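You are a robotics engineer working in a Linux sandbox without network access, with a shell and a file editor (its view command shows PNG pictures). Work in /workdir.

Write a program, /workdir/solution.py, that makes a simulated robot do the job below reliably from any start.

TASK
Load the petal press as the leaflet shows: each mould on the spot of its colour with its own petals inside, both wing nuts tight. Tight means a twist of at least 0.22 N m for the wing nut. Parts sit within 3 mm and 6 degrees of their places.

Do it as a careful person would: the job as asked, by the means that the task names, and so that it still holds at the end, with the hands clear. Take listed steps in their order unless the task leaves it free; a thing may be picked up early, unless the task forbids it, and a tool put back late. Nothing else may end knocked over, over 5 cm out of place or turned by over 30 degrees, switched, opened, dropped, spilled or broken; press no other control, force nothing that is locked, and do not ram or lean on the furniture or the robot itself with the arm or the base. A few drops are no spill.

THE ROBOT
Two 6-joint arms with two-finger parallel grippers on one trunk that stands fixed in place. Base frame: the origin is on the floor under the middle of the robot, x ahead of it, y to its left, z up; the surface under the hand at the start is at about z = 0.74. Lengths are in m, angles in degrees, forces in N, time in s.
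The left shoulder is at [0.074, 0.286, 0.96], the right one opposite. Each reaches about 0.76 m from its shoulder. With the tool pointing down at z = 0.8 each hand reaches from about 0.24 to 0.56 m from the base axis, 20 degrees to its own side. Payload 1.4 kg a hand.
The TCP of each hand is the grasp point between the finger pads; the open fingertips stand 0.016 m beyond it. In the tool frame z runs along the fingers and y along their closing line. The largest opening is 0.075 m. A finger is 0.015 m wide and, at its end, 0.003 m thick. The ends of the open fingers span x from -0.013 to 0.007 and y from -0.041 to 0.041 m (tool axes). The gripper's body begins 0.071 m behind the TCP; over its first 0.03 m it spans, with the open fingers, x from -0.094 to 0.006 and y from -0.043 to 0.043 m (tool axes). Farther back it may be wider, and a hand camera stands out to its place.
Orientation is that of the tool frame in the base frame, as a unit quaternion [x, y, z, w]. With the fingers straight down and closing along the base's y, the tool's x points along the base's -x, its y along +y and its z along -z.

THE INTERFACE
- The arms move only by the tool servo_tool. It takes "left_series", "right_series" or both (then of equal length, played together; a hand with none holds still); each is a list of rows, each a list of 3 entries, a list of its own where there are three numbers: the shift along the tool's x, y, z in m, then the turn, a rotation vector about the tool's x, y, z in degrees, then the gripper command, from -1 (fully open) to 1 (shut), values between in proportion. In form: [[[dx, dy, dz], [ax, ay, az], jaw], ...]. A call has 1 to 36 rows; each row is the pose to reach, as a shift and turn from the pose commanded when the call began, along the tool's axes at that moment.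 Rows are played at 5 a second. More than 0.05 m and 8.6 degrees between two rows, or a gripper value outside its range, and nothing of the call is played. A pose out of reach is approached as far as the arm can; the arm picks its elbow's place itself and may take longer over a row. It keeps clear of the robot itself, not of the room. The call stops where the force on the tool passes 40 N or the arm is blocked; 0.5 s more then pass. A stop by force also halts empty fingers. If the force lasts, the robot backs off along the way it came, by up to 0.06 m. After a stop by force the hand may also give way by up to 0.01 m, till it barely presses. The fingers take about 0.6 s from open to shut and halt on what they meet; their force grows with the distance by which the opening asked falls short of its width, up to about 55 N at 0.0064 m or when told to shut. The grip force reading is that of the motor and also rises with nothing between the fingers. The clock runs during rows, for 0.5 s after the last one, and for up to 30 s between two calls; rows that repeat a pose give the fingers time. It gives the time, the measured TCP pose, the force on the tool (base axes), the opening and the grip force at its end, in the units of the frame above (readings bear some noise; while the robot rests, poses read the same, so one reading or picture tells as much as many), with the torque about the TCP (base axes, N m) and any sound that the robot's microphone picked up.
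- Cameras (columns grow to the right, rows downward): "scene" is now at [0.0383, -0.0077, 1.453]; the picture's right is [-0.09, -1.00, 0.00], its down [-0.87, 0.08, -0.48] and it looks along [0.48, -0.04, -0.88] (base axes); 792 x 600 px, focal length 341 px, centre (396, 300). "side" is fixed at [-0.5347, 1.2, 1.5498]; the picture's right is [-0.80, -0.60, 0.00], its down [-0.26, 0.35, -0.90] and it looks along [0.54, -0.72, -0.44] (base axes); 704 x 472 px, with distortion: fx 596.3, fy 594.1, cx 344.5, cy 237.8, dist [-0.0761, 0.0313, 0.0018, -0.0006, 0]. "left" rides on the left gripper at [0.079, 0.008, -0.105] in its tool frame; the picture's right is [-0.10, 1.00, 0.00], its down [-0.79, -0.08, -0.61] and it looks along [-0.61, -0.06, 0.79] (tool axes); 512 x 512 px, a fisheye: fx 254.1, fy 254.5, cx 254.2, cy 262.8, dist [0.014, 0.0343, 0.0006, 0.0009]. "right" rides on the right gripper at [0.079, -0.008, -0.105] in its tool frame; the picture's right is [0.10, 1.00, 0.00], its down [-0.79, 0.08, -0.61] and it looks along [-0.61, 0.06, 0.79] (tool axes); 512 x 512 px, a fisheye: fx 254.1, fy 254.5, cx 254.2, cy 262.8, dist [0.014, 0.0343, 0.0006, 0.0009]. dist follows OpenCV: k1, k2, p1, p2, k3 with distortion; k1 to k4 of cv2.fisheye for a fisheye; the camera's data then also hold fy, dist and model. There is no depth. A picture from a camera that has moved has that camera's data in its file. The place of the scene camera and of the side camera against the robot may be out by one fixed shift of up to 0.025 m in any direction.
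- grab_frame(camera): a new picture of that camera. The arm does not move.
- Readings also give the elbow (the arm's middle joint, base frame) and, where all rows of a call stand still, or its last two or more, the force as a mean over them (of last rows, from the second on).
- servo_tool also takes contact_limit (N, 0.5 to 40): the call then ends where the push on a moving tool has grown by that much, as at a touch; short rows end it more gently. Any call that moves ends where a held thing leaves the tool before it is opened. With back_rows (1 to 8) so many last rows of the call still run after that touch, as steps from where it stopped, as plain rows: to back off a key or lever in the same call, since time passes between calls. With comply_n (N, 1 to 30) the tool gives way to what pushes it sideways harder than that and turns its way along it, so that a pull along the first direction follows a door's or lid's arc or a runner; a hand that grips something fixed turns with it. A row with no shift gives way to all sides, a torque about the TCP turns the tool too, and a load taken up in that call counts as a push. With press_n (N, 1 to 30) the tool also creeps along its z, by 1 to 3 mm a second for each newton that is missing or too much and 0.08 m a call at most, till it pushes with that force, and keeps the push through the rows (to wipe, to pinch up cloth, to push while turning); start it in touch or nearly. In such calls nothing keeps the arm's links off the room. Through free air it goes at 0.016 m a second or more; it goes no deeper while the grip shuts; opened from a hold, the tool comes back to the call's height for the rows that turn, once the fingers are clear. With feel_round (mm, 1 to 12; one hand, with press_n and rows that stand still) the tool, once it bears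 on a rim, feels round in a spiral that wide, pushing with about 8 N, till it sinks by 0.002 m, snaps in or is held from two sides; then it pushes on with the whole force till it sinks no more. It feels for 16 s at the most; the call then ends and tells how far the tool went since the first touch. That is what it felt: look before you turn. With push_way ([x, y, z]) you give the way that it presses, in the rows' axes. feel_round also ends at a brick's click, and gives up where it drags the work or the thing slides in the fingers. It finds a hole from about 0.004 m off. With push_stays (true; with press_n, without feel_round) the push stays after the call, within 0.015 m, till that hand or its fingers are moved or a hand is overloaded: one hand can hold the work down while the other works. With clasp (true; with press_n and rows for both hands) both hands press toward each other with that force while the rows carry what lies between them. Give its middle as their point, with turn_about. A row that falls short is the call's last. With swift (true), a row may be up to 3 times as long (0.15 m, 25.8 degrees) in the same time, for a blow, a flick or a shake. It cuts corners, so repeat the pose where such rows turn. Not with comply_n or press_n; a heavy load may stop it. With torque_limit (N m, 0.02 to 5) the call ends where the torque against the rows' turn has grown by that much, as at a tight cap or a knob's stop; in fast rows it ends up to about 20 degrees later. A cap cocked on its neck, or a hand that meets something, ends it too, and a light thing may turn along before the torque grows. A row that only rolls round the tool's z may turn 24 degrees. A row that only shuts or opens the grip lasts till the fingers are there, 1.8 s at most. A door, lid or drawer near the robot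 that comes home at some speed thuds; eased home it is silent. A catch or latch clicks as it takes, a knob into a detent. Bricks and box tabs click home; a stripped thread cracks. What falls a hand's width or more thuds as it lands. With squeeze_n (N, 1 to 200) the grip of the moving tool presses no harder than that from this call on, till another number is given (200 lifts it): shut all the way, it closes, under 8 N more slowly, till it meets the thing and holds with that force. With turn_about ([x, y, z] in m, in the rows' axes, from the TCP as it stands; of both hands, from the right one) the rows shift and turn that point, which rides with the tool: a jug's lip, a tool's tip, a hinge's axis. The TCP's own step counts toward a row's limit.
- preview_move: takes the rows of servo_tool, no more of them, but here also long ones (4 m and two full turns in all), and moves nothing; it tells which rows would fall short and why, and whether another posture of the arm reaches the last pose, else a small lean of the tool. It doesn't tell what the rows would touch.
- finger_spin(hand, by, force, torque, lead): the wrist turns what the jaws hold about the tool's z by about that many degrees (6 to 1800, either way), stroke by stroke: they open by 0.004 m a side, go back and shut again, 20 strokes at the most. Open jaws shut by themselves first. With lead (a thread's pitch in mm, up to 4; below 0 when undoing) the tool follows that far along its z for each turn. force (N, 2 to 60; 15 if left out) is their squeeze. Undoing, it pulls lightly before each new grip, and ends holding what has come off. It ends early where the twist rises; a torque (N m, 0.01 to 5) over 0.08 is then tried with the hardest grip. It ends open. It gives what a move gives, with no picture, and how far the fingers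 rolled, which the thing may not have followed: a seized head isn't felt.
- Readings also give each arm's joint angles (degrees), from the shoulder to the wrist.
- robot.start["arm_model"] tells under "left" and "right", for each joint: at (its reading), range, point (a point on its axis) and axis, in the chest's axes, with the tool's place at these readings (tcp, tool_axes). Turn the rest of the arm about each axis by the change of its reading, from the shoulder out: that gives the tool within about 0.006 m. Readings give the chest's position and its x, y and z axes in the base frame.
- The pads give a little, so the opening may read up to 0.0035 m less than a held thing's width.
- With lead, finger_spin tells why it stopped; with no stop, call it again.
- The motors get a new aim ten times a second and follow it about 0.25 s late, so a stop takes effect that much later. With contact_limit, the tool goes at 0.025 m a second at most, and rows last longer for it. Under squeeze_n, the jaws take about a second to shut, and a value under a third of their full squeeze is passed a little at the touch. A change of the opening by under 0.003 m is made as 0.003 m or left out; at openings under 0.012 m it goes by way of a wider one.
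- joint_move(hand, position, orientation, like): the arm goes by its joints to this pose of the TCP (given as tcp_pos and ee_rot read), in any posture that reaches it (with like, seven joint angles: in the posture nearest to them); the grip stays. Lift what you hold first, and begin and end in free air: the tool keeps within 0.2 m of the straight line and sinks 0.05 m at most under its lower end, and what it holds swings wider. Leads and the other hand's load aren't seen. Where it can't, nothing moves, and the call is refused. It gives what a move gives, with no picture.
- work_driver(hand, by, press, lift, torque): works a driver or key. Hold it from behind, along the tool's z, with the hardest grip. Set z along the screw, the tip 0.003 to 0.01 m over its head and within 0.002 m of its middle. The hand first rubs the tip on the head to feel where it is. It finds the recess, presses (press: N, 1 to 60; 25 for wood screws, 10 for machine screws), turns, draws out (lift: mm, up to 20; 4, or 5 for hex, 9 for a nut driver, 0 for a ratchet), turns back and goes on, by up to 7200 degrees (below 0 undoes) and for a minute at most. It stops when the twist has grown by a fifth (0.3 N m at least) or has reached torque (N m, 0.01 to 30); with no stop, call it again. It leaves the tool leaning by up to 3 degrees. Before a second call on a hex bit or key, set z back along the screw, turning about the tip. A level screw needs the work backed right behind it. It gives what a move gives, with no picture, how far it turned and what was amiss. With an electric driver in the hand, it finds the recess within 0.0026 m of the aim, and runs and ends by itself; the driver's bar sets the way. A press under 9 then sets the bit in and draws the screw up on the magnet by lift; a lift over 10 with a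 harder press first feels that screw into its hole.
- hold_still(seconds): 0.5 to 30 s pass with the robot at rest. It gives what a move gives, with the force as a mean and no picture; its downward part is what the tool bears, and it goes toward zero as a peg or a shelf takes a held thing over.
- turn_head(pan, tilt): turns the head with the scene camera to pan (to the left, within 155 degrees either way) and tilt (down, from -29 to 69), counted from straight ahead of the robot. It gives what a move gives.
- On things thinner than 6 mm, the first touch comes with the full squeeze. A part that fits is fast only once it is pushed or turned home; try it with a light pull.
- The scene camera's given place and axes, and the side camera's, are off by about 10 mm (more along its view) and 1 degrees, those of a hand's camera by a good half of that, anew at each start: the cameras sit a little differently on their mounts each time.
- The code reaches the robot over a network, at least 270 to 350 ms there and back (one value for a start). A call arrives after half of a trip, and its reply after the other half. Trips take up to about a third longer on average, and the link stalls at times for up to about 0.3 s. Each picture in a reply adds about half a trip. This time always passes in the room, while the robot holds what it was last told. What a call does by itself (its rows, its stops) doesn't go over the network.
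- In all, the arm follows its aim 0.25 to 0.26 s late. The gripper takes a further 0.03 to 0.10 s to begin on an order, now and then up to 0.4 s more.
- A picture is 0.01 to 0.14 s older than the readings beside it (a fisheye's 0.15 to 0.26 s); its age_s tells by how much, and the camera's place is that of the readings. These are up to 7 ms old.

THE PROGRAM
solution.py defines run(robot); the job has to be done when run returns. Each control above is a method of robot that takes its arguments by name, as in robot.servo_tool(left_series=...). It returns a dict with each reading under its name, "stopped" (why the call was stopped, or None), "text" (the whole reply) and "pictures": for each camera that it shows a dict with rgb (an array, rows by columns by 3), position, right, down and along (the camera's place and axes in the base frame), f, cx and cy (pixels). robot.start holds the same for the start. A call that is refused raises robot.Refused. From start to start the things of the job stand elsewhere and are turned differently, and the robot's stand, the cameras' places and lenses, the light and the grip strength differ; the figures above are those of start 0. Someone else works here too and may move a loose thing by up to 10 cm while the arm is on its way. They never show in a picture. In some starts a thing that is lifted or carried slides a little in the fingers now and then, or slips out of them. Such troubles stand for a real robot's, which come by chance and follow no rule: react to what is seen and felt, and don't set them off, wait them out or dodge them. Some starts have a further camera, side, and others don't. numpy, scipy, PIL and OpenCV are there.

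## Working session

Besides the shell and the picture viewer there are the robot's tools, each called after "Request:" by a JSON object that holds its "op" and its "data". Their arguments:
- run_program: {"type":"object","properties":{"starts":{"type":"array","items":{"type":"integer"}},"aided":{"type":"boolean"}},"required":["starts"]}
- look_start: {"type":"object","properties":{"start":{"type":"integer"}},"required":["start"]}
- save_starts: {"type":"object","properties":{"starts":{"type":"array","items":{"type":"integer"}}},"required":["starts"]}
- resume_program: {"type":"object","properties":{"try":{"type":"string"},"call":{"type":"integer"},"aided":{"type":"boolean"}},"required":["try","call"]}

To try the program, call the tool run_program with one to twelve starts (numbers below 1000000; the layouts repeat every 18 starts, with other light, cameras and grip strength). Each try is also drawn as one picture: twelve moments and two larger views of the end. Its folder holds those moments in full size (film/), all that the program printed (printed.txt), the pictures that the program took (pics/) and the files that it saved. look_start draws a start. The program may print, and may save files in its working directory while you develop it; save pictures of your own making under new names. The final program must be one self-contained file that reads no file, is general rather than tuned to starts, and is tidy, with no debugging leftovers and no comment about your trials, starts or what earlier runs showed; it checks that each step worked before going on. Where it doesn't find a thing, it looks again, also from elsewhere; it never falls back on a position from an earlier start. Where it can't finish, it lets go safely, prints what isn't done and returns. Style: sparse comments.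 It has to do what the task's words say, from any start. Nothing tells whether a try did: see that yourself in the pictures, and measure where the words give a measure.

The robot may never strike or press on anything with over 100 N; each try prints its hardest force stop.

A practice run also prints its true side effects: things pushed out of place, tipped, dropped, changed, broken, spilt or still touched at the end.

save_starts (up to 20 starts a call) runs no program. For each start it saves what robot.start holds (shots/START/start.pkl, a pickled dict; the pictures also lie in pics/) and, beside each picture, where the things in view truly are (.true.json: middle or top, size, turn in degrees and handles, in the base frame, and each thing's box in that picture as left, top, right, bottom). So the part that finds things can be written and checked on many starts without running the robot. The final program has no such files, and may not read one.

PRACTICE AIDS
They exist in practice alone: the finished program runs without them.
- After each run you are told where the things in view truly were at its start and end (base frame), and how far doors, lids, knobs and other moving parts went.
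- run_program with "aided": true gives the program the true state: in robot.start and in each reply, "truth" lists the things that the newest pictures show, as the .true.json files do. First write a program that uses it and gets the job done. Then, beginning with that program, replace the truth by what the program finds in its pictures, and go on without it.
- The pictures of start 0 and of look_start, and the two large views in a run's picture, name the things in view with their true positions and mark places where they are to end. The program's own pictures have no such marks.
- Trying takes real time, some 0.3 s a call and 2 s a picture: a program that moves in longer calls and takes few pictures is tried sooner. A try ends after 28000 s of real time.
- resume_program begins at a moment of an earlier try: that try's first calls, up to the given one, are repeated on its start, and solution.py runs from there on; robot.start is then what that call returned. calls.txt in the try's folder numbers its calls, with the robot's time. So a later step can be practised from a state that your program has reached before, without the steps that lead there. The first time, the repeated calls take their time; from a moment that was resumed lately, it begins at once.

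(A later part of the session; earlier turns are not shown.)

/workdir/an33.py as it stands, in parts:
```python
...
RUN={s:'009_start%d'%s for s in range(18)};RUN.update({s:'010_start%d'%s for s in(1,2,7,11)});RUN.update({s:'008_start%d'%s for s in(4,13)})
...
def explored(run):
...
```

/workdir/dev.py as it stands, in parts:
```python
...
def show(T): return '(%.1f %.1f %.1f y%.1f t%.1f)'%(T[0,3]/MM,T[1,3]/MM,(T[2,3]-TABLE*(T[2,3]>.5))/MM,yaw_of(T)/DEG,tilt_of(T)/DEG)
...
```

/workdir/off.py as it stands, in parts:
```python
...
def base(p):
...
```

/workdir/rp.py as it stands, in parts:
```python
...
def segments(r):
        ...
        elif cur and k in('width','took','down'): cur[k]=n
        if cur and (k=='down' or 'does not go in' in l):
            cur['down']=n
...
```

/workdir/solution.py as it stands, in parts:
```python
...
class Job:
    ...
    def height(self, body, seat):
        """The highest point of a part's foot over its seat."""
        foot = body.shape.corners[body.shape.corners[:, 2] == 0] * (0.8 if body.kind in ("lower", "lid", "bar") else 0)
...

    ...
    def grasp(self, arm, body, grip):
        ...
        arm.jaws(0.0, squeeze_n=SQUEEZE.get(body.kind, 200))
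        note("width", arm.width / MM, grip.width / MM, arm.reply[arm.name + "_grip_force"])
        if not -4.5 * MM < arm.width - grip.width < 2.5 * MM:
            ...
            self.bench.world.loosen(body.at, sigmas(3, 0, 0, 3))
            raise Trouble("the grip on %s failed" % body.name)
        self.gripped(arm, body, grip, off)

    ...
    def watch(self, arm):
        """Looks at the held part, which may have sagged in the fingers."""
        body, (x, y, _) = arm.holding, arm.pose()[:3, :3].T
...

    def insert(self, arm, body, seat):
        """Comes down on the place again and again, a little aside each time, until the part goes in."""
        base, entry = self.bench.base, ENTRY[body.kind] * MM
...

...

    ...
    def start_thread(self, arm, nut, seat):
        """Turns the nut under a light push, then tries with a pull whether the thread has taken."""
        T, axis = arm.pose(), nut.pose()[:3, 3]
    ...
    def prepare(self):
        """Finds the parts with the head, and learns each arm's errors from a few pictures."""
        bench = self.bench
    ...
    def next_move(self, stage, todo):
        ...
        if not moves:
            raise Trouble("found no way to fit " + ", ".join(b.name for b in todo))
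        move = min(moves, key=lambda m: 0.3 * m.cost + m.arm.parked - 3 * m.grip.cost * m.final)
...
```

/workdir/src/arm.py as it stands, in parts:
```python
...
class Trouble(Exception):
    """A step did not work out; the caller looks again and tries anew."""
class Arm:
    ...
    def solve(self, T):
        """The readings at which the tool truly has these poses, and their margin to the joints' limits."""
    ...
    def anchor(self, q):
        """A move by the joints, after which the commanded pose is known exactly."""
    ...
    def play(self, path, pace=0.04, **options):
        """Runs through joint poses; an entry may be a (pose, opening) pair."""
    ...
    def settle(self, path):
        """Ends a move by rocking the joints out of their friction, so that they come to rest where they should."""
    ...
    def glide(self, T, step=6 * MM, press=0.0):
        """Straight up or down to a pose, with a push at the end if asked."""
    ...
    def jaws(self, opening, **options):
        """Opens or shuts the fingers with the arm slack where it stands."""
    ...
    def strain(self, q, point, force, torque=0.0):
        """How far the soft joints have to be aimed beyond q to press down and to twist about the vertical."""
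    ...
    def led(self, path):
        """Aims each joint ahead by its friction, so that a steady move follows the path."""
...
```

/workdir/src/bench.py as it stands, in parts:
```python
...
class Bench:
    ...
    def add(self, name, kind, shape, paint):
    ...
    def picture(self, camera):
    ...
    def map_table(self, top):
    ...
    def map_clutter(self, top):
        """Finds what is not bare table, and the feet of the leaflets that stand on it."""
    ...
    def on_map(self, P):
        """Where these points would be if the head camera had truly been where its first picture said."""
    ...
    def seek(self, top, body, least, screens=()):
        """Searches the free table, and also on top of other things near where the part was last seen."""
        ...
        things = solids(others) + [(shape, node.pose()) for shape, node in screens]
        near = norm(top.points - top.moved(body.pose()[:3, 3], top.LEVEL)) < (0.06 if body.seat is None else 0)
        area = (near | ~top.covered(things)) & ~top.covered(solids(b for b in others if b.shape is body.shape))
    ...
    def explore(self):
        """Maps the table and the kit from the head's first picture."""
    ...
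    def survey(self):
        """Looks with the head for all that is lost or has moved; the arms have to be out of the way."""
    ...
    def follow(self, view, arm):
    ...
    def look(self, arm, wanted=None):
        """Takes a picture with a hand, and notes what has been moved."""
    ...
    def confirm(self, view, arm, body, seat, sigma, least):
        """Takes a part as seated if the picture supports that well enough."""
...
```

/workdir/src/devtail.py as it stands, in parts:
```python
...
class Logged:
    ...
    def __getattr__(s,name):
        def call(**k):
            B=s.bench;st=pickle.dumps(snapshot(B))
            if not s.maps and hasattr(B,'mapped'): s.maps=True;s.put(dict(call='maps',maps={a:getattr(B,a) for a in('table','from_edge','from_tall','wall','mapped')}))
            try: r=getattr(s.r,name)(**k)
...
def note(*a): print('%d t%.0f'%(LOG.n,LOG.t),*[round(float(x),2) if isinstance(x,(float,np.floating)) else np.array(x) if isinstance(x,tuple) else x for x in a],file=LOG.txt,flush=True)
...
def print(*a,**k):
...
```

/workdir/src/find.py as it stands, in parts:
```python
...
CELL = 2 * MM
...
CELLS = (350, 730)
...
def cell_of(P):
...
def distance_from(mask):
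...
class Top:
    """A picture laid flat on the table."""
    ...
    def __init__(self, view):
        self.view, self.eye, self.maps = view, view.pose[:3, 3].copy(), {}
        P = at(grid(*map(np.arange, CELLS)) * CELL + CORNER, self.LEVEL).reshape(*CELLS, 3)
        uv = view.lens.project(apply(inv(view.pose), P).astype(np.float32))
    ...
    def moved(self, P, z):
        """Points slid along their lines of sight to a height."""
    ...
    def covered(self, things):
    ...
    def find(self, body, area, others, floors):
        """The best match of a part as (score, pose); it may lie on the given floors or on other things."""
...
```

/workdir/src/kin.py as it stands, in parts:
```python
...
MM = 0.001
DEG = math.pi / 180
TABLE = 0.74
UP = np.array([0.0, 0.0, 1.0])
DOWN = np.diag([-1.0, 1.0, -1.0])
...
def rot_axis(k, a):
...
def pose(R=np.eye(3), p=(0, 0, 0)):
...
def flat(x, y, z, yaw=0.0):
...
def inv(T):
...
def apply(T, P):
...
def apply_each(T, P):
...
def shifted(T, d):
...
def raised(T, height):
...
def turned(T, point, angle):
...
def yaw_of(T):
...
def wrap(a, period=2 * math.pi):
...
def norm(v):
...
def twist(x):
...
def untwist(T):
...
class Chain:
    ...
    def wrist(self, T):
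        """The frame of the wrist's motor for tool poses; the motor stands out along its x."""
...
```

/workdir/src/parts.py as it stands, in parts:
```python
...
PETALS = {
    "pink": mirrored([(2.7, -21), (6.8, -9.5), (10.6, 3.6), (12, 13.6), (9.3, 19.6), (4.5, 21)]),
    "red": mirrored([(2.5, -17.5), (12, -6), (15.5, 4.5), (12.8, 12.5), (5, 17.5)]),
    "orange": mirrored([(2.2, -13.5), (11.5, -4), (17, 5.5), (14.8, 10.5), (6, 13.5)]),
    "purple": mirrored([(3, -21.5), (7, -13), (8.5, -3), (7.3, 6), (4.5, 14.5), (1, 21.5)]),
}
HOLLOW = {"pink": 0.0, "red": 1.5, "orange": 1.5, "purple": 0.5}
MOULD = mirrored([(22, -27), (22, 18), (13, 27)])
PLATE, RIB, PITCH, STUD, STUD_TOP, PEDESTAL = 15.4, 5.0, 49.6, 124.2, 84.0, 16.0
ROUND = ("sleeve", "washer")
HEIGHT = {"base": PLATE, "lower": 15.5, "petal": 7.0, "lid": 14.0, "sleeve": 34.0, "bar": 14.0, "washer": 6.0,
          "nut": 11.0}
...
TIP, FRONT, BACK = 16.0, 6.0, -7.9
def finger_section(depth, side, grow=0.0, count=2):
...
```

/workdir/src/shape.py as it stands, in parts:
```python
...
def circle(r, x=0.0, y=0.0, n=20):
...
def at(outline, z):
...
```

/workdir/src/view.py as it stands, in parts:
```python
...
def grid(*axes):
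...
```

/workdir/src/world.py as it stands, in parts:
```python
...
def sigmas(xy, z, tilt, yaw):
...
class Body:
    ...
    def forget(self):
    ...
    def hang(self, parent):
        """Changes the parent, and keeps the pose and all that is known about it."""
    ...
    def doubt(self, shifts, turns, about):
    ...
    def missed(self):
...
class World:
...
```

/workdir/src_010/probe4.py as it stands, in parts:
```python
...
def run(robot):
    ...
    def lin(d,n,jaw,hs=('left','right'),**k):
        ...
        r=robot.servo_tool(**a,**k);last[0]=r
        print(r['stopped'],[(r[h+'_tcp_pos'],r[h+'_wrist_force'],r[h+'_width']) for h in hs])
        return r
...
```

View /workdir/a.png

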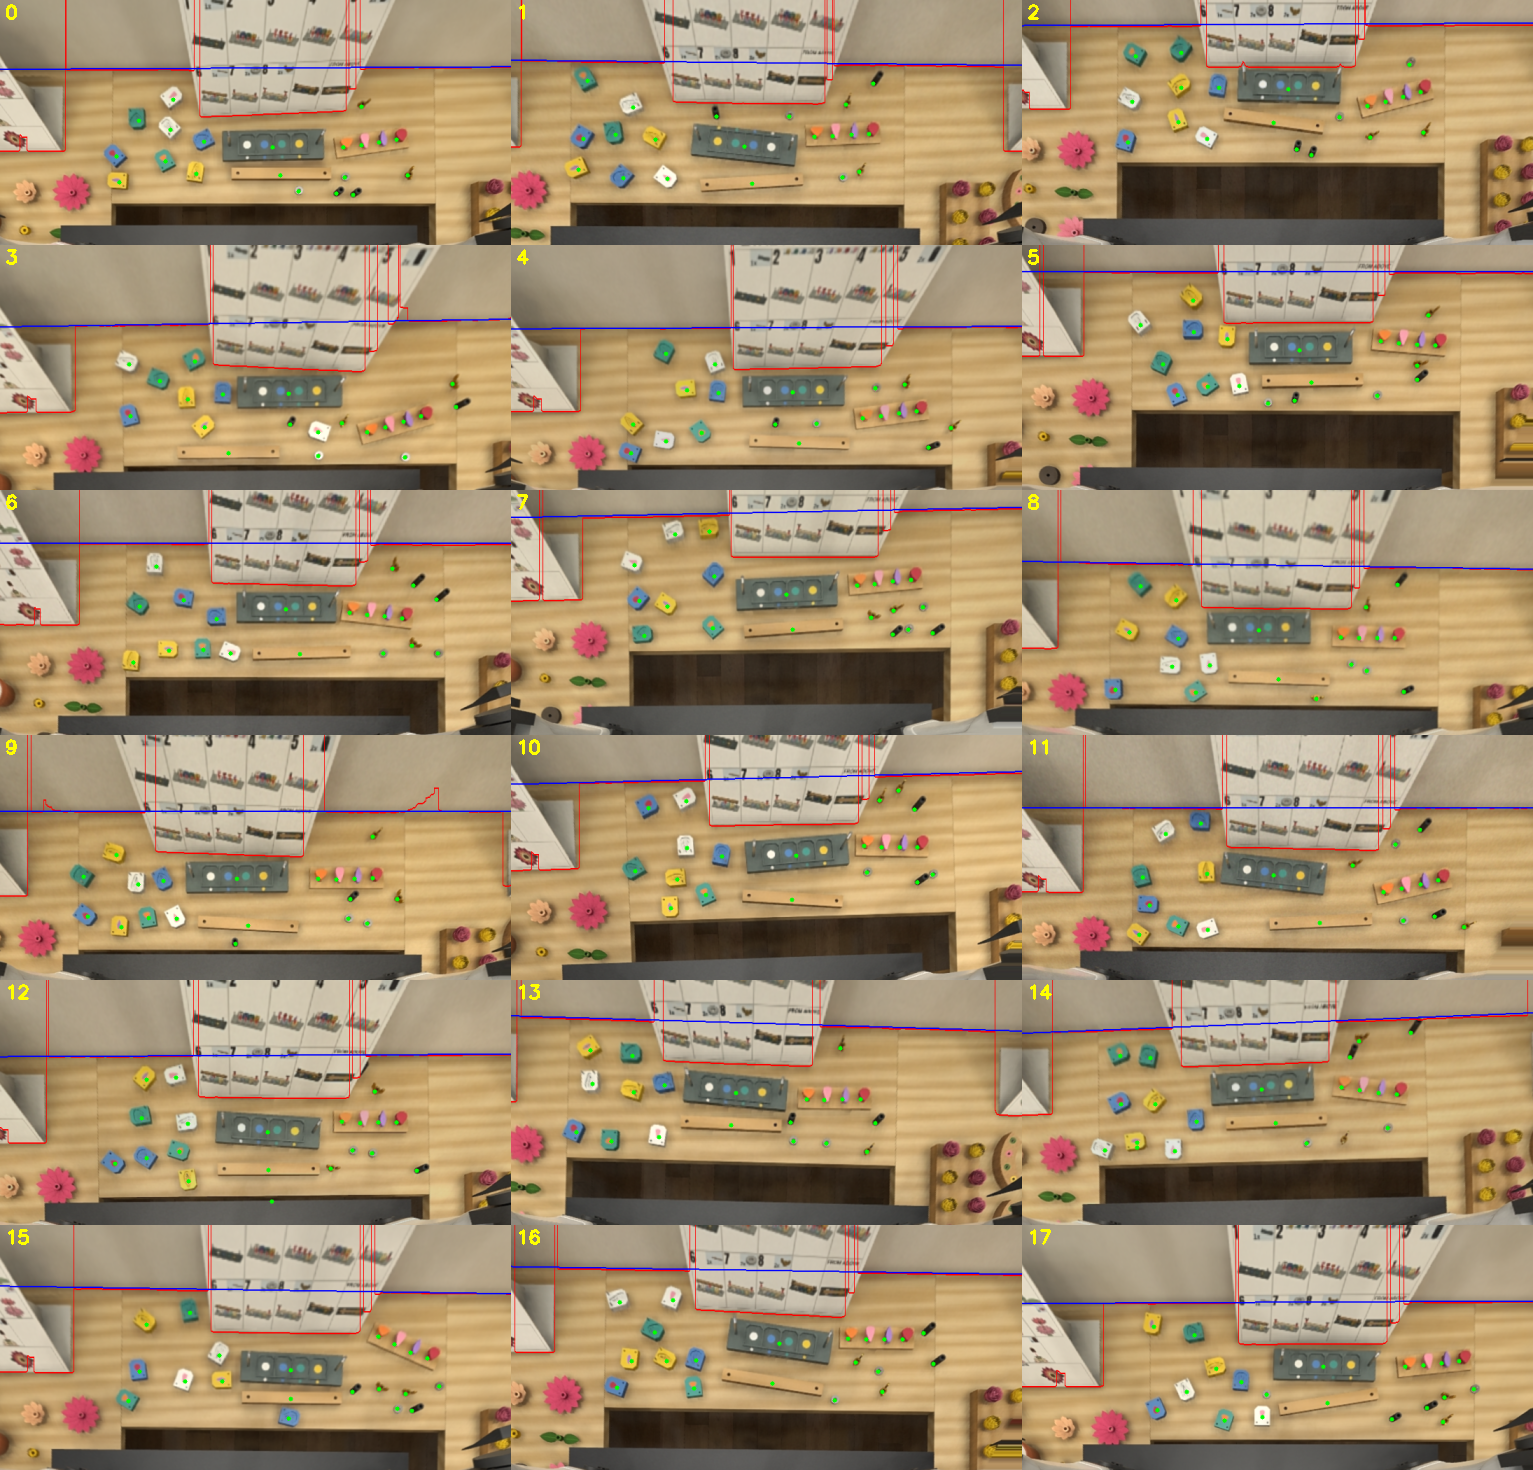

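```bash
cd /workdir && python ed.py <<'E'
    """A picture laid flat on the table."""
    LEVEL = TABLE + 12 * MM

    def __init__(self, view):
        self.view, self.eye, self.maps = view, view.pose[:3, 3].copy(), {}
==>
    """A picture laid flat at some height over the table."""

    def __init__(self, view, level=TABLE + 12 * MM):
        self.view, self.level, self.eye, self.maps = view, level, view.pose[:3, 3].copy(), {}
--
top.covered(solids([self.base]))) > 0.065) > 0.058
==>
top.covered(solids([self.base]))) > 0.065) > 0.063
--
        ends = np.where(wood, top.moved(top.points, TABLE)[..., 0], 0).max(0)
==>
        ends = np.where(wood, top.points[..., 0], 0).max(0)
--
np.roll(foot, -3)) > 7
        foot = minimum_filter1d(np.where(flank, CELLS[0], foot), 7)
        tall = np.arange(CELLS[0])[:, None] >= foot + 3
        self.from_tall = distance_from(tall) - np.cumsum(tall, 0) * CELL
==>
np.roll(foot, -3)) > 4
        tall = np.arange(CELLS[0])[:, None] >= minimum_filter1d(np.where(flank, CELLS[0], foot), 3)
        self.from_tall = distance_from(tall) - np.cumsum(tall, 0) * CELL
        self.whole_table = np.maximum.accumulate(self.table) & ~tall & (top.points @ self.wall[:3] + self.wall[3] > 0)
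--
        self.table = self.from_edge
==>
        self.table = self.whole_table = self.from_edge
--
        score, T = top.find(body, area if body is self.base else area & self.table, things, floors)
==>
        if body is not self.base:
            area &= self.whole_table if screens else self.table
        score, T = top.find(body, area, things, floors)
--
        top = Top(view)
        if not self.seek(top, self.base, 0.55):
==>
        top, ground = Top(view), Top(view, TABLE)
        if not self.seek(top, self.base, 0.55):
--
        self.map_table(top)
==>
        self.map_table(ground)
--
        self.map_clutter(top)
==>
        self.map_clutter(ground)
--
LEAST = {"petal": 0.44}
==>
LEAST = {"petal": 0.44, "sleeve": 0.65, "washer": 0.62, "nut": 0.65}
E
sed -i 's/self\.LEVEL/self.level/g; s/top\.LEVEL/top.level/g' src/find.py src/bench.py
sed -i "s/('table','from_edge'/('table','whole_table','from_edge'/" an33.py src/devtail.py
cat > src/plan.py <<'E'


# ---------------------------------------------------------------- choosing grips and ways

# In mm: the fingertips over a part's foot, its seat over the plate, and where it starts to engage over its seat.
TIP_HEIGHT = {"lower": 7.5, "petal": 2.7, "lid": 3.5, "sleeve": 20.0, "bar": 3.0, "washer": 0.8, "nut": 1.8}
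SEAT = {"lower": 0.0, "petal": 12.0, "lid": 19.0, "sleeve": 0.0, "bar": 34.0, "washer": 48.0, "nut": 54.0}
ENTRY = {"lower": 5.0, "petal": 3.5, "lid": 7.4, "sleeve": 68.6, "bar": 34.6, "washer": 20.6, "nut": 14.6}
LEANS = np.radians([-42, -36, -28, -20, -10, 0, 8, 15, 22, 28, 34, 39, 44, 48])
HUB, WINGS = 16.0, 37.5


class Grip:
    """The tool's pose on a part: the fingers close level, and lean about their closing line.
    A grip that is askew only serves to move a part to a better place."""

    def __init__(self, body, lean, turn, width, cost=0.0, centre=(0, 0), askew=0.0):
        half, tip = (FRONT - BACK) / 2, TIP_HEIGHT[body.kind]
        overlap = HEIGHT[body.kind] - tip
        R = rot_axis(1, -lean) @ DOWN
        along = np.clip(2 * half * math.sin(lean) / overlap, -1, 1) * (half - 2.5) - 2.5 * (body.kind == "sleeve")
        G = pose(R, -R @ ((FRONT + BACK) / 2 + along, 0, TIP - overlap / 3) * MM)
        G[2, 3] += tip * MM - apply(G, np.array([(FRONT, 0, TIP), (BACK, 0, TIP)]) * MM)[:, 2].min()
        self.pose = flat(centre[0] * MM, centre[1] * MM, 0, turn + askew) @ G
        self.lean, self.cost, self.askew, self.narrowest = lean, cost, askew, width * MM
        slant = abs(askew) * (body.kind != "nut")
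        self.width = (width / math.cos(slant) + 19 * math.tan(slant)) * MM


def holds_of(body):
    """Where the fingers may take a part: turn, width, cost, centre and how far askew."""
    if body.kind in ROUND:
        return [(0, {"sleeve": 17.5, "washer": 23.2}[body.kind])]
    if body.kind == "nut":
        return ([(0, HUB, 0, (0, 0), a * DEG) for a in (0, -12, 12, -24, 24)]
                + [(math.pi / 2, WINGS, 0, (0, 0), a * DEG) for a in (-15, -5, 5, 15)])
    if body.kind == "bar":
        return [(0, 32, abs(x + 15) / 40, (x, 0)) for x in (0, -20, -45)]
    outline = PETALS[body.paint] if body.kind == "petal" else MOULD
    width, length = np.ptp(outline, axis=0)
    waist = outline[outline[:, 0].argmax(), 1] if body.kind == "petal" else -2
    skews = [0] if body.kind == "petal" else [0, -14, 14, -27, 27]
    return ([(turn * DEG, length, 0, (0, 0), a * DEG) for turn in (0, 180) for a in skews[:3]]
            + [(turn * DEG, width, 0.7, (0, waist), a * DEG) for turn in (90, 270) for a in skews])


def twins(body, T, seated=False):
    """The poses that look the same, or serve the same on the press."""
    count = 24 if body.kind in ROUND or (seated and body.kind == "nut") else 2 if body.kind in ("bar", "nut") else 1
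    return T @ pose(rot_axis(2, np.arange(count) * 2 * math.pi / count))


def hand_balls():
    """Balls that cover the hand: centres, radii and the finger that each rides on."""
    rows = [(*p, 0.05 * d, side) for side in (1, -1) for d in (0, 4, 9, 16, 27, 42, 60, 80)
            for p in finger_section(d, side, 0, 3 + d // 16)[0 if d in (0, 27) else 3 + d // 16:]]
    rows += [(*p, 11, 0) for p in grid(np.linspace(-86, 0, 6), np.linspace(-38, 38, 5), [-78])]
    rows += [(*p, 11, 0) for p in grid((-86, 0), (-45, 45), [-105])]
    rows += [(*p, 14, 0) for p in grid((70, 92), (-16, 0, 16), (-120, -100))]
    rows = np.array(rows, float)
    return rows[:, :3] * MM, rows[:, 3] * MM, rows[:, 4]


class Room:
    """Distances to everything but one part; the hand comes straight down, so only the gap sideways counts."""
    POINTS, RADII, SIDES = hand_balls()
    WRIST = np.array([(*p, 15) for p in grid((45, 92), (-19, 19), (-19, 32))] + [(0, 0, 0, 42), (0, 0, 74, 48)]) * MM
    AMPLE = 15 * MM
    LEAFLET_SLOPE = 0.32
    ROBOT_FRONT = 0.168

    def __init__(self, bench, without=(), floor=TABLE):
        self.bench, self.floor, self.blocks = bench, floor, []
        for shape, T in solids(b for b in (*bench.parts, bench.board) if b not in without):
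            for _, corners, _ in shape.solids:
                P = apply(T, corners)
                self.blocks.append((P[:, :2].min(0), P.max(0), ConvexHull(P[:, :2]).equations))

    def gaps(self, P, radii):
        bench, mapped = self.bench, self.bench.on_map(P)
        wall = mapped @ bench.wall[:3] + bench.wall[3] - 6 * MM
        mapped[..., 0] -= self.LEAFLET_SLOPE * (P[..., 2] - TABLE)
        gap = np.minimum.reduce([bench.from_tall[cell_of(mapped)] - 5 * MM, wall, P[..., 0] - self.ROBOT_FRONT])
        low = P[..., 2] - radii
        gap[low < self.floor] = -0.05
        least, most = P.reshape(-1, 3).min(0) - 0.03, P.reshape(-1, 3).max(0) + 0.03
        for lo, hi, sides in self.blocks:
            if (hi > least).all() and (lo < most[:2]).all():
                near = (low < hi[2]) & (abs(P[..., :2] - (lo + hi[:2]) / 2) < (hi[:2] - lo) / 2 + 0.03).all(-1)
                gap[near] = np.minimum(gap[near], (P[near][:, :2] @ sides[:, :2].T + sides[:, 2]).max(-1))
        return np.minimum((gap - radii).min(-1), self.AMPLE)

    def hand(self, arm, T, opening):
        P = self.POINTS + np.multiply.outer(np.zeros(len(T)) + opening, self.SIDES)[..., None] * (0, 0.5, 0)
        P = np.concatenate([apply_each(T, P), apply_each(arm.chain.wrist(T), self.WRIST[:, :3])], 1)
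        return self.gaps(P, np.r_[self.RADII, self.WRIST[:, 3]])

    def part(self, body, T):
        return self.gaps(apply_each(T, body.shape.rows[::4, :3]) + 0.2 * MM * UP, 0.0)

    def laden(self, arm, T):
        if arm.holding is None:
            return self.hand(arm, T, max(arm.width, arm.opening))
        return np.minimum(self.hand(arm, T, arm.width), self.part(arm.holding, T @ arm.holding.local))


def route(bench, arm, T):
    """Joint poses that lead to T as low and as straight as is safe."""
    q0, q1 = arm.ready if arm.parked else arm.q, arm.near(T)
    start = arm.pose(q=q0)
    n = int(max(norm((T - start)[:3, 3]) / 0.035, norm(untwist(inv(start) @ T)[3:]) / 0.13, abs(q1 - q0)[5] / 0.2))
    shares = np.linspace(0, 1, 2 * n + 3)
    line = np.array([pose(arm.pose(q=q0 + s * (q1 - q0))[:3, :3], (start + s * (T - start))[:3, 3]) for s in shares])
    room, lifts, ways = Room(bench, [arm.holding], TABLE + 0.02 * (n > 1)), np.arange(0, 0.125, 0.008), []
    for bulge in (0, -0.03, 0.03, -0.06, 0.06, -0.1, -0.15):
        way = shifted(line, np.outer(np.minimum(1, 4 * np.minimum(shares, 1 - shares)), (bulge, 0, 0)))
        gap = room.laden(arm, np.concatenate([raised(way, h - 0.018) for h in lifts]))
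        merit = np.minimum(gap, 0.012).reshape(len(lifts), -1) - 0.02 * lifts[:, None]
        z = maximum_filter1d(way[:, 2, 3] + lifts[merit.argmax(0)], 3)
        way[:, 2, 3] = np.minimum(np.maximum.accumulate(z), np.maximum.accumulate(z[::-1])[::-1])
        path = [arm.near(P) for P in way]
        lack = np.maximum(0.012 - room.laden(arm, np.array([raised(arm.pose(q=q), -6 * MM) for q in path])), 0)
        ways.append((norm(lack) + 0.02 * abs(bulge), path[::2]))
        if lack.max() < max(lack[0], lack[-1]) + 2 * MM:
            break
    return [arm.ready] * arm.parked + min(ways, key=lambda w: w[0])[1] + [q1]


Move = namedtuple("Move", "cost body arm grip start end final")


class Planner:
    DETOUR = 3.0

    def __init__(self, bench, body, failures=(), holds=None):
        self.bench, self.body, self.room = bench, body, Room(bench, [body])
        self.grips = [Grip(body, lean, *hold) for hold in holds or holds_of(body) for lean in LEANS]
        self.G = np.array([g.pose for g in self.grips])
        self.widths, self.leans, self.extra, self.askew = np.array(
            [(g.width, g.lean, g.cost, abs(g.askew)) for g in self.grips]).T
        self.failures = [move for move in failures if move.body is body]

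    def costs(self, arm, poses, seating=False, check=True):
        """The cost of each grip (columns) on the part at each pose (rows)."""
        T = poses[:, None] @ self.G
        rise = (ENTRY[self.body.kind] * seating + 6) * MM
        margin = np.minimum(arm.solve(T)[1], arm.solve(shifted(T, rise * UP))[1])
        lean = np.where(self.leans > 0, self.leans, -0.8 * self.leans) / DEG
        cost = (lean / (20 if seating else 30)) ** 2 + (5 * DEG / np.maximum(margin, DEG)) ** 2
        cost += np.where(self.askew > 0, np.inf if seating else 3 + 6 * self.askew, seating * self.extra)
        for move in self.failures:
            cost += (move.arm is arm) * np.exp(-4 * np.square(self.G - move.grip.pose).sum((1, 2)))
        cost[margin < 2 * DEG] = np.inf
        i, k = np.nonzero(cost < np.inf)
        if check and len(i):
            spares = [3] if seating else [9] if self.body.parent is None else [9, 0]
            gap = np.min([self.room.hand(arm, raised(T[i, k], 2.5 * MM), self.widths[k] + s * MM) for s in spares], 0)
            cost[i, k] += np.where(gap > 0.3 * MM, 8 * MM / (0.5 * MM + np.maximum(gap, 0)), np.inf)
        return cost

    def spots(self):
        """Free level places on the table, for a change of grip or of hand."""
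        P = grid(np.arange(0.24, 0.58, 0.02), np.arange(-0.48, 0.45, 0.02), [TABLE + 0.5 * MM])
        reach = min(norm(self.body.shape.corners[:, :2]).max(), 0.035)
        free = self.bench.from_edge[cell_of(self.bench.on_map(P))] > reach + 8 * MM
        P = P[free & (self.room.gaps(P[:, None] + at(np.r_[circle(reach), circle(reach / 2)], 0), 0.0) > 4 * MM)]
        return pose(rot_axis(2, np.arange(12) * math.pi / 6), P[:, None] * (1, 1, 0) + TABLE * UP)

    def plan(self, seat):
        arms = self.bench.arms
        starts, ends = twins(self.body, self.body.pose()), twins(self.body, seat, True)
        picks = np.array([self.costs(arm, starts) for arm in arms])
        places = np.array([self.costs(arm, ends, True) for arm in arms])
        if self.body.kind == "nut":
            places = np.max([np.roll(places, k, 1) for k in range(5)], 0)
        total = picks.min(1) + places.min(1)
        a, k = np.unravel_index(total.argmin(), total.shape)
        best = Move(total.min(), self.body, arms[a], self.grips[k], starts[picks[a, :, k].argmin()],
                    ends[places[a, :, k].argmin()], True)
        if best.cost > picks.min() + places.min() + self.DETOUR + 1:
            best = self.detour(starts, picks, places, best)
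        return best

    def detour(self, starts, picks, places, best):
        arms, spots = self.bench.arms, self.spots()
        if not len(spots):
            return best
        rough = np.array([self.costs(arm, spots.reshape(-1, 4, 4), check=False) for arm in arms])
        put, take = ((rough + c.min(1)[:, None]).min((0, 2)).reshape(-1, 12) for c in (picks, places))
        alike, again = min(12, len(starts)), places.min() + 3 * self.DETOUR
        take = np.minimum(np.tile(take.reshape(len(spots), alike, -1).min(1), alike), again)
        hope = (put + take).ravel() + self.DETOUR
        for n in np.argsort(hope)[[k * (k + 6) // 4 for k in range(40) if k * (k + 6) // 4 < len(hope)]]:
            T = spots.reshape(-1, 4, 4)[n]
            if hope[n] + 1 >= best.cost:
                break
            if self.room.part(self.body, T[None])[0] < 4 * MM:
                continue
            costs = np.array([self.costs(arm, twins(self.body, T)) for arm in arms])
            put = picks.min(1) + costs[:, 0]
            cost = put.min() + min((places.min(1) + costs.min(1)).min(), again) + self.DETOUR
            if cost < best.cost:
                a, k = np.unravel_index(put.argmin(), put.shape)
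                best = Move(cost, self.body, arms[a], self.grips[k], starts[picks[a, :, k].argmin()], T, False)
        return best

    def sweep(self):
        """The arm, the lean and the span of headings in which a nut on its stud can best be turned."""
        headings = np.radians(np.arange(-180, 181, 5))
        poses = pose(rot_axis(2, headings), self.body.pose()[:3, 3] - 8 * MM * UP)
        self.room.blocks = []
        runs = np.array([self.costs(arm, raised(poses, 8 * MM)) < 6 for arm in self.bench.arms], int)
        for i in range(1, len(headings)):
            runs[:, i] *= runs[:, i - 1] + 1
        merit = np.minimum(runs, 39) + 0.01 * runs - 8 * abs(self.leans - 15 * DEG)
        a, i, k = np.unravel_index(merit.argmax(), merit.shape)
        if runs[a, i, k] < 12:
            raise Trouble("found no way to turn " + self.body.name)
        spare = max(0, runs[a, i, k] - 39) * 2.5 * DEG
        return self.bench.arms[a], self.leans[k], headings[i - runs[a, i, k] + 1] + spare, headings[i] - spare
E
python ed.py <<'E'
from scipy.ndimage import minimum_filter1d
==>
from scipy.ndimage import maximum_filter1d, minimum_filter1d
--
import math
==>
import math
from collections import namedtuple
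--
self.body.pose()[:3, 3] - 8 * MM * UP)
        self.room.blocks = []
        runs = np.array([self.costs(arm, raised(poses, 8 * MM)) < 6
==>
self.body.pose()[:3, 3])
        runs = np.array([self.costs(arm, poses) < 6
E
cat > src/job.py <<'E'


# ---------------------------------------------------------------- the job

SQUEEZE = {"petal": 6, "lower": 40, "lid": 40}
# How far a part is aimed below where it engages, and how far it has to sink then to count as entered, in mm.
PECKS = {"lower": [(7, 2.3)], "petal": [(3, 0.5)], "lid": [(8, 4.2)], "nut": [(7, 3.5)]}
DEEP_PECKS = [(10, 4.5), (18, 12)]
BEARING, TIGHT = 0.24, 0.48
STEP, CLUTCH, LIMIT = 16, 22, {}


class Job:
    PATIENCE = 9

    def __init__(self, robot):
        self.robot, self.bench = robot, Bench(robot)
        b = self.bench
        self.base, self.world = b.base, b.world
        self.stages = [b.lowers, b.petals, b.lids, b.sleeves, [b.bar], b.washers, b.nuts]
        self.tight, self.failures = set(), []

    # ------------------------------------------------------------ where things belong

    def free_seats(self, body, stage):
        """The places for a part, in the axes of the press."""
        if body.kind in ("lower", "petal", "lid"):
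            xs = [PITCH * (stage.index(body) - 1.5)]
        else:
            xs = [0] if body.kind == "bar" else [-STUD, STUD]
        seats = [flat(x * MM, HOLLOW.get(body.paint, 0) * MM, (PLATE + SEAT[body.kind]) * MM) for x in xs]
        return [T for T in seats if all(b.seat is None or abs(b.seat - T)[0, 3] > 0.01 for b in stage)]

    def offset(self, body, seat):
        return untwist(inv(self.base.pose() @ seat) @ body.pose())

    def height(self, body, seat):
        """The highest point of a part's foot over its seat."""
        foot = body.shape.corners[body.shape.corners[:, 2] == 0] * 0.8 * (body.kind in ("lower", "lid", "bar"))
        return apply(inv(self.base.pose() @ seat) @ body.pose(), foot)[:, 2].max()

    # ------------------------------------------------------------ moving about

    def park(self, arm):
        if not arm.parked:
            arm.play(route(self.bench, arm, arm.pose(q=arm.ready)) + [arm.rest])
            arm.parked = True

    def go(self, arm, T, opening=None):
        self.park(arm.other)
        if opening is not None:
            arm.opening = min(opening, arm.WIDE)
        arm.settle(route(self.bench, arm, T))

    def clearance(self, arm, body, T, width, spares):
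        """The opening that keeps the fingers farthest from both the part and its neighbours, and that distance."""
        openings = np.minimum(width + 2 * spares, arm.WIDE)
        gaps = Room(self.bench, [body]).hand(arm, np.array([raised(T, 2.5 * MM)] * len(spares)), openings)
        best = (np.minimum(gaps, spares) + 0.05 * spares).argmax()
        return openings[best], gaps[best]

    # ------------------------------------------------------------ taking a part

    def sight(self, arm, body):
        """Makes sure that a part still lies as planned."""
        planned = body.pose()
        self.bench.look(arm, body)
        change = min((untwist(inv(planned) @ T) for T in twins(body, body.pose())), key=lambda x: abs(x[5]))
        if not body.known or body.missed() or norm(change[:3]) > 8 * MM or norm(change[3:]) > 9 * DEG:
            raise Trouble(body.name + " is not as it was")
        body.move(planned @ twist(change))

    def approach(self, arm, body, grip):
        self.park(arm.other)
        arm.anchor(arm.goal)
        self.go(arm, raised(body.pose() @ grip.pose, 0.035), grip.width + 0.03)
        self.sight(arm, body)
        T = body.pose() @ grip.pose
        opening, gap = self.clearance(arm, body, T, grip.width, np.arange(3, 11) * MM)
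        if gap < -1.5 * MM or (self.bench.changed and not all(b.known for b in self.bench.parts)):
            raise Trouble("things have moved near " + body.name)
        arm.opening = opening
        arm.settle([arm.near(raised(T, body.shape.corners[:, 2].max() + (6 - TIP_HEIGHT[body.kind]) * MM), 0.0)])

    def grasp(self, arm, body, grip, squeeze):
        aim = np.zeros(6)
        for attempt in range(4):
            arm.glide(body.pose() @ grip.pose @ twist(aim), 3 * MM)
            self.sight(arm, body)
            off = untwist(inv(arm.pose()) @ body.pose() @ grip.pose)
            note("pick", body.name, "off", off[:3] / MM, off[3:] / DEG, "support", round(body.support, 2))
            if (abs(off) < sigmas(2, 1.2, 2.5, 2.5) * (1 + attempt ** 2 / 6)).all():
                break
            aim += 0.7 * np.clip(off, -sigmas(4, 3, 3, 3), sigmas(4, 3, 3, 3))
            arm.rise(6 * MM)
        else:
            raise Trouble("the fingers do not get round " + body.name)
        arm.jaws(0.0, squeeze_n=squeeze)
        note("width", arm.width / MM, grip.width / MM, arm.reply[arm.name + "_grip_force"])
        if not grip.narrowest - 4.5 * MM < arm.width < grip.width + (6 if grip.askew else 2.5) * MM:
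            body.sure = False
            self.world.loosen(body.at, sigmas(3, 0, 0, 3))
            raise Trouble("the grip on %s failed" % body.name)
        return off

    def gripped(self, arm, body, grip, off):
        """The closing fingers centre a part and square it up, as far as friction lets them."""
        off[[1, 3] + [5] * (body.kind not in ("petal", "nut"))] = 0
        if grip.width > grip.narrowest:
            off[5] = -grip.askew * np.clip((grip.width - arm.width - MM) / (grip.width - grip.narrowest), 0, 1)
        T = arm.pose() @ twist(off * (1, 1, 1, 1, 1, 0)) @ inv(grip.pose) @ flat(0, 0, 0.4 * MM, -off[5])
        body.move(T)
        yaw = 0 if body.kind in ROUND else 6 if grip.askew else 2
        self.world.loosen(body.at, sigmas(2 if grip.askew else 0.9, 0.3, 0.7, yaw))

    def taken(self, arm, body):
        arm.holding = body
        self.bench.look(arm)
        body.hang(arm)

    def pick(self, move):
        arm, body = move.arm, move.body
        body.move(move.start)
        self.world.loosen(body.at, sigmas(1, 0, 0, 0))
        self.approach(arm, body, move.grip)
        self.gripped(arm, body, move.grip, self.grasp(arm, body, move.grip, SQUEEZE.get(body.kind, 200)))
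        self.taken(arm, body)
        note("took", body.name, body.local[:3, 3] / MM, round(body.support, 2))
        arm.rise(0.02)

    def watch(self, arm):
        """Looks at the held part, which may have sagged in the fingers."""
        body, (x, y, _) = arm.holding, arm.pose()[:3, :3].T
        if arm.width < 8 * MM:
            raise Trouble(body.name + " has slipped out")
        pads = apply(arm.pose(), (0, 0, 12 * MM))
        body.doubt([MM * UP, 0.15 * MM * x, 0.1 * MM * y], [1.2 * DEG * y, 0.2 * DEG * x, 0.3 * DEG * UP], pads)
        view = self.bench.look(arm)
        if body.support < 0.5:
            note("regain", body.support)
            body.doubt([3 * MM * UP, 1.5 * MM * x], [5 * DEG * y, 2 * DEG * UP], pads)
            self.bench.follow(view, arm)

    # ------------------------------------------------------------ fitting a part

    def carried(self, body, seat, height):
        """The tool's pose that holds a part over a seat."""
        return raised(self.base.pose() @ seat, height) @ inv(body.local)

    def peck(self, arm, body, seat, aim, attempt):
        entry = ENTRY[body.kind] * MM
        for depth, enough in PECKS.get(body.kind, DEEP_PECKS):
            arm.glide(self.carried(body, aim, entry - depth * MM), 2 * MM, 0.0 if body.kind == "petal" else 1.5)
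            self.watch(arm)
            off, sunk = self.offset(body, seat), entry - self.height(body, seat) > enough * MM
            note("PECK", body.name, attempt, (entry - self.height(body, seat)) / MM, off[:3] / MM, off[3:] / DEG, round(body.support, 2), body.local[:3, 3] / MM)
            if body.kind == "petal":
                return (sunk or attempt > 1) and norm(off[:2]) < (0.9 + 0.15 * attempt) * MM and abs(off[5]) < 2.5 * DEG
            if not sunk or norm(off[:2]) > 4 * MM:
                return False
        return body.kind != "nut" or self.start_thread(arm, body, seat)

    def insert(self, arm, body, seat):
        """Comes down on the place again and again, a little aside each time, until the part goes in."""
        entry, learnt = ENTRY[body.kind] * MM, np.zeros(6)
        self.go(arm, self.carried(body, seat, entry + 14 * MM))
        self.watch(arm)
        note("held", body.name, self.offset(body, seat)[:3] / MM, round(body.support, 2), body.local[:3, 3] / MM)
        for attempt in range(10):
            if self.base.gone() or body.gone():
                break
            reach, way = 0.6 * MM * math.sqrt(max(0, attempt - 1)) * (body.kind != "petal"), 2.4 * attempt
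            aside = np.array([reach * math.cos(way), reach * math.sin(way), 0, 0, 0, 0])
            aim = seat @ twist(aside + learnt)
            arm.settle([arm.near(self.carried(body, aim, entry + 7 * MM), 0.0)])
            if not attempt:
                self.watch(arm)
            if self.peck(arm, body, seat, aim, attempt):
                return
            learnt += 0.5 * np.clip(aside - self.offset(body, seat), -sigmas(2, 0, 0, 1), sigmas(2, 0, 0, 1))
            self.world.loosen(self.base.at, sigmas(0.4, 0, 0, 0.15))
            arm.rise(max(entry + 5 * MM - self.offset(body, seat)[2], 4 * MM))
        raise Trouble(body.name + " does not go in")

    def release(self, arm, parent):
        body, arm.holding = arm.holding, None
        body.hang(parent)
        arm.jaws(self.clearance(arm, body, arm.pose(), arm.width, np.array([2, 3, 4.5, 6]) * MM)[0])

    def set_down(self, arm, body, T):
        self.go(arm, raised(T, 0.04) @ inv(body.local))
        self.watch(arm)
        arm.settle([arm.near(raised(T, 0.01) @ inv(body.local), 0.0)])
        arm.glide(raised(T, -1.5 * MM) @ inv(body.local), 3 * MM, 1.0)
        self.release(arm, None)
        x, y, _ = body.pose()[:3, 3]
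        body.put(flat(x, y, T[2, 3], yaw_of(body.pose())), sigmas(2, 0.05, 0.05, body.yaw_doubt(2)))
        arm.rise(0.03)
        self.bench.look(arm, body)

    def fit(self, arm, body, seat):
        if body.kind not in ("petal", "nut") and self.height(body, seat) > MM:
            arm.glide(self.carried(body, seat, -1.5 * MM), 4 * MM, 1.0)
        note("down", self.offset(body, seat)[:3] / MM)
        self.release(arm, self.base)
        self.world.loosen(body.at, sigmas(0.6, 1.5, 1.5, body.yaw_doubt(1)))
        arm.rise(0.03)
        self.verify(arm, body, seat)

    def verify(self, arm, body, seat):
        """What has gone down a stud is caught there; anything else has to look as good on its seat as off it."""
        if body.kind == "nut":
            seat = seat @ twist(self.offset(body, seat) * (0, 0, 1, 0, 0, 1))
        view = self.bench.picture(arm.name)
        self.bench.follow(view, arm)
        x, free = self.offset(body, seat), body.support
        sigma = sigmas(0.5, 1.5 if body.kind == "nut" else 0.5, 0.3, body.yaw_doubt(1.5 if body.kind == "nut" else 0.7))
        least = 0.25 if body.kind in (*ROUND, "nut") else max(0.45, body.support - 0.12)
        self.bench.confirm(view, arm, body, seat, sigma, least)
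        note("RESULT", body.name, True, body.seat is not None, x[:3] / MM, x[3:] / DEG, "support", free, body.support)
        if body.seat is None:
            body.sure = free > 0.6
            self.world.loosen(body.at, sigmas(1, 2, 3, body.yaw_doubt(1)))
            raise Trouble(body.name + " is not seated")

    def place(self, move):
        arm, body, seat = move.arm, move.body, inv(self.base.pose()) @ move.end
        self.pick(move)
        if not move.final:
            return self.set_down(arm, body, move.end)
        try:
            self.insert(arm, body, seat)
        except Trouble:
            if arm.width > 8 * MM and not self.threaded(body, seat):
                self.set_down(arm, body, move.start)
            raise
        self.fit(arm, body, seat)

    # ------------------------------------------------------------ the wing nuts

    def threaded(self, body, seat):
        return body.kind == "nut" and norm(self.offset(body, seat)[:2]) < 4 * MM and self.height(body, seat) < 9 * MM

    def start_thread(self, arm, nut, seat):
        """Turns the nut under a light push, then tries with a pull whether the thread has taken."""
        T, axis = arm.pose(), nut.pose()[:3, 3]
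        turn = arm.led([arm.near(turned(T, axis, -a * DEG), 0.0) for a in range(5, 61, 5)])
        arm.play([q + arm.strain(q, axis, 3) for q in turn])
        arm.play([arm.q - arm.bias + arm.strain(arm.q, axis, -force) for force in (0, 2, 4, 5, 5)])
        self.watch(arm)
        note("THREAD", self.height(nut, seat) / MM)
        return self.threaded(nut, seat)

    def nut_grip(self, nut, lean, high):
        """The grip, on the hub or else across the wings, that leaves the longest stroke."""
        slack = 10 * DEG
        lost = (high + slack - yaw_of(nut.pose())) % math.pi - slack
        if lost < 95 * DEG:
            return Grip(nut, lean, high - max(lost - slack, 0) - yaw_of(nut.pose()), HUB)
        return Grip(nut, lean, high - lost + math.pi / 2 - yaw_of(nut.pose()), WINGS)

    def swing(self, arm, T, axis, start, end, step=8 * DEG):
        angles = np.linspace(start, end, math.ceil(abs(end - start) / step - 1e-6) + 1)[1:]
        return [arm.near(turned(T, axis, a), 0.0) for a in angles]

    def stroke(self, arm, nut, room):
        """Turns the gripped nut on, and tells how far it went and whether it is tight."""
        T, axis, angle, bears = arm.pose(), nut.pose()[:3, 3], 0.0, False
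        while angle < room:
            before, angle = angle, min(room, angle + (2 if bears else STEP) * DEG)
            path = arm.led(self.swing(arm, T, axis, -before, -angle))
            try:
                arm.play(path, squeeze_n=200 if bears else CLUTCH, **({} if bears else LIMIT))
            except Trouble:
                note("LIMIT", -yaw_of(arm.pose() @ inv(T)) / DEG, arm.reply[arm.name + "_moment"])
                angle = -wrap(yaw_of(arm.pose() @ inv(T)) + 2) + 2
                bears = True
                continue
            torque = arm.reply[arm.name + "_moment"][2]
            note("twist", angle / DEG, -yaw_of(arm.pose() @ inv(T)) / DEG, (arm.goal + arm.bias - arm.q) / DEG, arm.reply[arm.name + "_moment"], arm.reply[arm.name + "_wrist_force"], arm.width / MM)
            if bears and abs(torque) > TIGHT:
                return angle, True
            bears = abs(torque) > BEARING
        return angle, False

    def tighten(self, nut):
        arm, lean, low, high = Planner(self.bench, nut, holds=[(0, 50)]).sweep()
        note("WRENCH", arm.name, lean / DEG, low / DEG, high / DEG)
        self.approach(arm, nut, self.nut_grip(nut, lean, high))
        for _ in range(40):
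            grip = self.nut_grip(nut, lean, high)
            self.grasp(arm, nut, grip, CLUTCH)
            heading = high - wrap(high - yaw_of(arm.pose() @ pose(DOWN)))
            angle, tight = self.stroke(arm, nut, heading - low)
            nut.local = nut.local @ flat(0, 0, -angle * 0.18 * MM, -angle)
            self.world.loosen(nut.at, sigmas(0.2, 0.3, 0.3, 12))
            self.world.loosen(self.base.at, sigmas(1, 0, 0, 1))
            arm.jaws(0.06)
            want = yaw_of(nut.pose())
            self.bench.look(arm)
            note("TWISTED", angle / DEG, tight, show(nut.local), "slip", wrap(yaw_of(nut.pose()) - want) / DEG, nut.support, show(self.base.pose()))
            if tight:
                self.tight.add(nut)
                return arm.rise(0.035)
            T = raised(nut.pose() @ self.nut_grip(nut, lean, high).pose, 5 * MM)
            back = wrap(yaw_of(T @ inv(arm.pose())) - 2) + 2
            arm.settle(self.swing(arm, T, nut.pose()[:3, 3], -back, 0))
        raise Trouble(nut.name + " does not get tight")

    # ------------------------------------------------------------ the whole job

    def recover(self):
        """Lets go and lifts the hands clear."""
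        for arm in self.bench.arms:
            if arm.parked:
                continue
            body = arm.holding
            if body and arm.width > 8 * MM:
                self.release(arm, None)
                self.world.loosen(body.at, sigmas(3, 4, 4, body.yaw_doubt(2)))
            elif body:
                body.forget()
                arm.holding = None
            elif arm.opening == 0 and arm.width > 3 * MM:
                arm.jaws(arm.width + 0.012)
            if arm.pose()[2, 3] < TABLE + 0.1:
                arm.rise(0.03)
            if arm.opening < 0.03:
                arm.jaws(0.05)
            self.bench.look(arm, body)

    def look_round(self, arm, stops):
        side, (x, y, _) = arm.chain.side, self.base.pose()[:3, 3]
        for dy, z, yaw, opening in stops:
            R = rot_axis(1, -10 * DEG) @ rot_axis(2, yaw * side) @ DOWN
            self.go(arm, pose(R, (x - 0.07, y + dy * side + 0.04, z)), opening)
            self.bench.look(arm)
            yield

    def search(self, wanted):
        """Looks with the head, and then with the hands, until these parts are found."""
        for arm in self.bench.arms:
            self.park(arm)
        self.bench.survey()
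        for arm in self.bench.arms[::-1]:
            tour = self.look_round(arm, [(dy, 0.95, yaw, arm.WIDE) for dy, yaw in ((0.2, 0.3), (0.4, -0.2), (0.3, 1.2), (0.1, -1.2))])
            while not all(b.known for b in wanted) and next(tour, True) is None:
                pass

    def prepare(self):
        """Finds the parts with the head, and learns each arm's errors from a few pictures."""
        for arm in self.bench.arms:
            arm.parked = arm.anchor(arm.rest)
            self.park(arm)
        for pan, tilt in ((0, 58), (-12, 52), (12, 64)):
            self.robot.turn_head(pan=pan, tilt=tilt)
            if self.bench.explore():
                break
        else:
            raise Trouble("the press is not to be seen")
        for arm in self.bench.arms[::-1]:
            list(self.look_round(arm, ((0.15, 0.92, 0.0, 0.075), (0.25, 0.88, 0.9, 0.0), (0.12, 0.87, -1.3, 0.04))))

    def next_move(self, stage, todo):
        moves = [Planner(self.bench, b, self.failures).plan(self.base.pose() @ seat) for b in todo if b.known
                 for seat in self.free_seats(b, stage)]
        moves = [m for m in moves if m.cost < np.inf]
        if not moves:
            self.bench.changed = True
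            raise Trouble("found no way to fit " + ", ".join(b.name for b in todo))
        move = min(moves, key=lambda m: 0.3 * m.cost + m.arm.parked - 3 * m.grip.cost * m.final
                   - 9 * (m.body.parent is self.base))
        note("PLAN", move.body.name, move.arm.name, round(move.grip.lean / DEG), move.grip.width / MM, round(move.cost, 1), move.final, show(move.start), show(move.end))
        return move

    def undone(self):
        return ([b.name + " is not fitted" for stage in self.stages for b in stage if b.seat is None]
                + [nut.name + " is not tight" for nut in self.bench.nuts if nut not in self.tight])

    def step(self):
        if self.bench.mapped is None:
            return self.prepare()
        for stage in self.stages:
            todo = [b for b in stage if b.seat is None]
            if todo and (self.bench.changed or not all(b.known for b in todo)):
                self.search(todo)
            if todo:
                self.failures.append(self.next_move(stage, todo))
                self.place(self.failures[-1])
                return self.failures.pop()
        self.tighten(next(nut for nut in self.bench.nuts[::-1] if nut not in self.tight))

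    def work(self):
        fewest, idle, upset = np.inf, 0, False
        while self.undone() and idle < self.PATIENCE:
            try:
                if upset:
                    self.recover()
                upset = False
                self.step()
            except (Trouble, self.robot.Refused) as trouble:
                print(trouble)
                upset = True
            idle = 0 if len(self.undone()) < fewest else idle + 1
            fewest = min(fewest, len(self.undone()))
        try:
            if upset:
                self.recover()
            self.search([])
        except (Trouble, self.robot.Refused) as trouble:
            print(trouble)
        print("Not done: " + "; ".join(self.undone()) if self.undone() else "The press is loaded and tight.")


def run(robot):
    Job(robot).work()
E
python ed.py <<'E'
    def move(self, T):
==>
    def yaw_doubt(self, rim):
        """The turn in degrees that shifts the rim by so many millimetres."""
        return 0.01 if self.kind in ROUND else rim * MM / self.shape.radius / DEG

    def move(self, T):
--
0.05 if body.kind in ROUND else 0.2 / body.shape.radius))
==>
body.yaw_doubt(3.5)))
E
python an33.py | cut -c1-80 | grep -v '\[\]'; python - <<'E'
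from an33 import *
for s in (12,14):
    R,B,top,S=explored(RUN[s]);print([(a[1],round(float(a[2]),2),a[3]) for a in S[-6:]])
E
```

```text
4 [('pink pet', 0.66), ('orange p', 0.58)] wall 187 leaflet 70 slope 0.0
7 [('orange p', 0.66)] wall 237 leaflet 112 slope -1.1
8 [('pink pet', 0.67)] wall 186 leaflet 65 slope 0.9
12 [('orange p', 0.58)] wall 220 leaflet 100 slope -0.3
14 [('pink pet', 0.65), ('orange p', 0.59)] wall 188 leaflet 76 slope -2.0
[('sleeve 1', 0.97, '(274.4 -512.3 0.0 y0.0 t0.0)'), ('sleeve 2', 0.83, '(273.8 -512.9 0.0 y0.0 t0.0)'), ('washer 1', 0.87, '(330.9 -325.7 0.0 y0.0 t0.0)'), ('washer 2', 0.86, '(322.8 -382.3 0.0 y0.0 t0.0)'), ('nut 1', 0.92, '(499.8 -392.7 0.0 y47.9 t0.0)'), ('nut 2', 0.9, '(281.0 -266.7 0.0 y77.5 t0.0)')]
[('sleeve 1', 0.95, '(598.1 -258.2 0.0 y0.0 t0.0)'), ('sleeve 2', 0.95, '(667.3 -430.8 0.0 y0.0 t0.0)'), ('washer 1', 0.89, '(397.3 -366.6 0.0 y0.0 t0.0)'), ('washer 2', 0.82, '(352.7 -134.2 0.0 y0.0 t0.0)'), ('nut 1', 0.9, '(644.8 -284.4 0.0 y85.7 t0.0)'), ('nut 2', 0.81, '(339.5 350.8 0.0 y151.6 t0.0)')]
```

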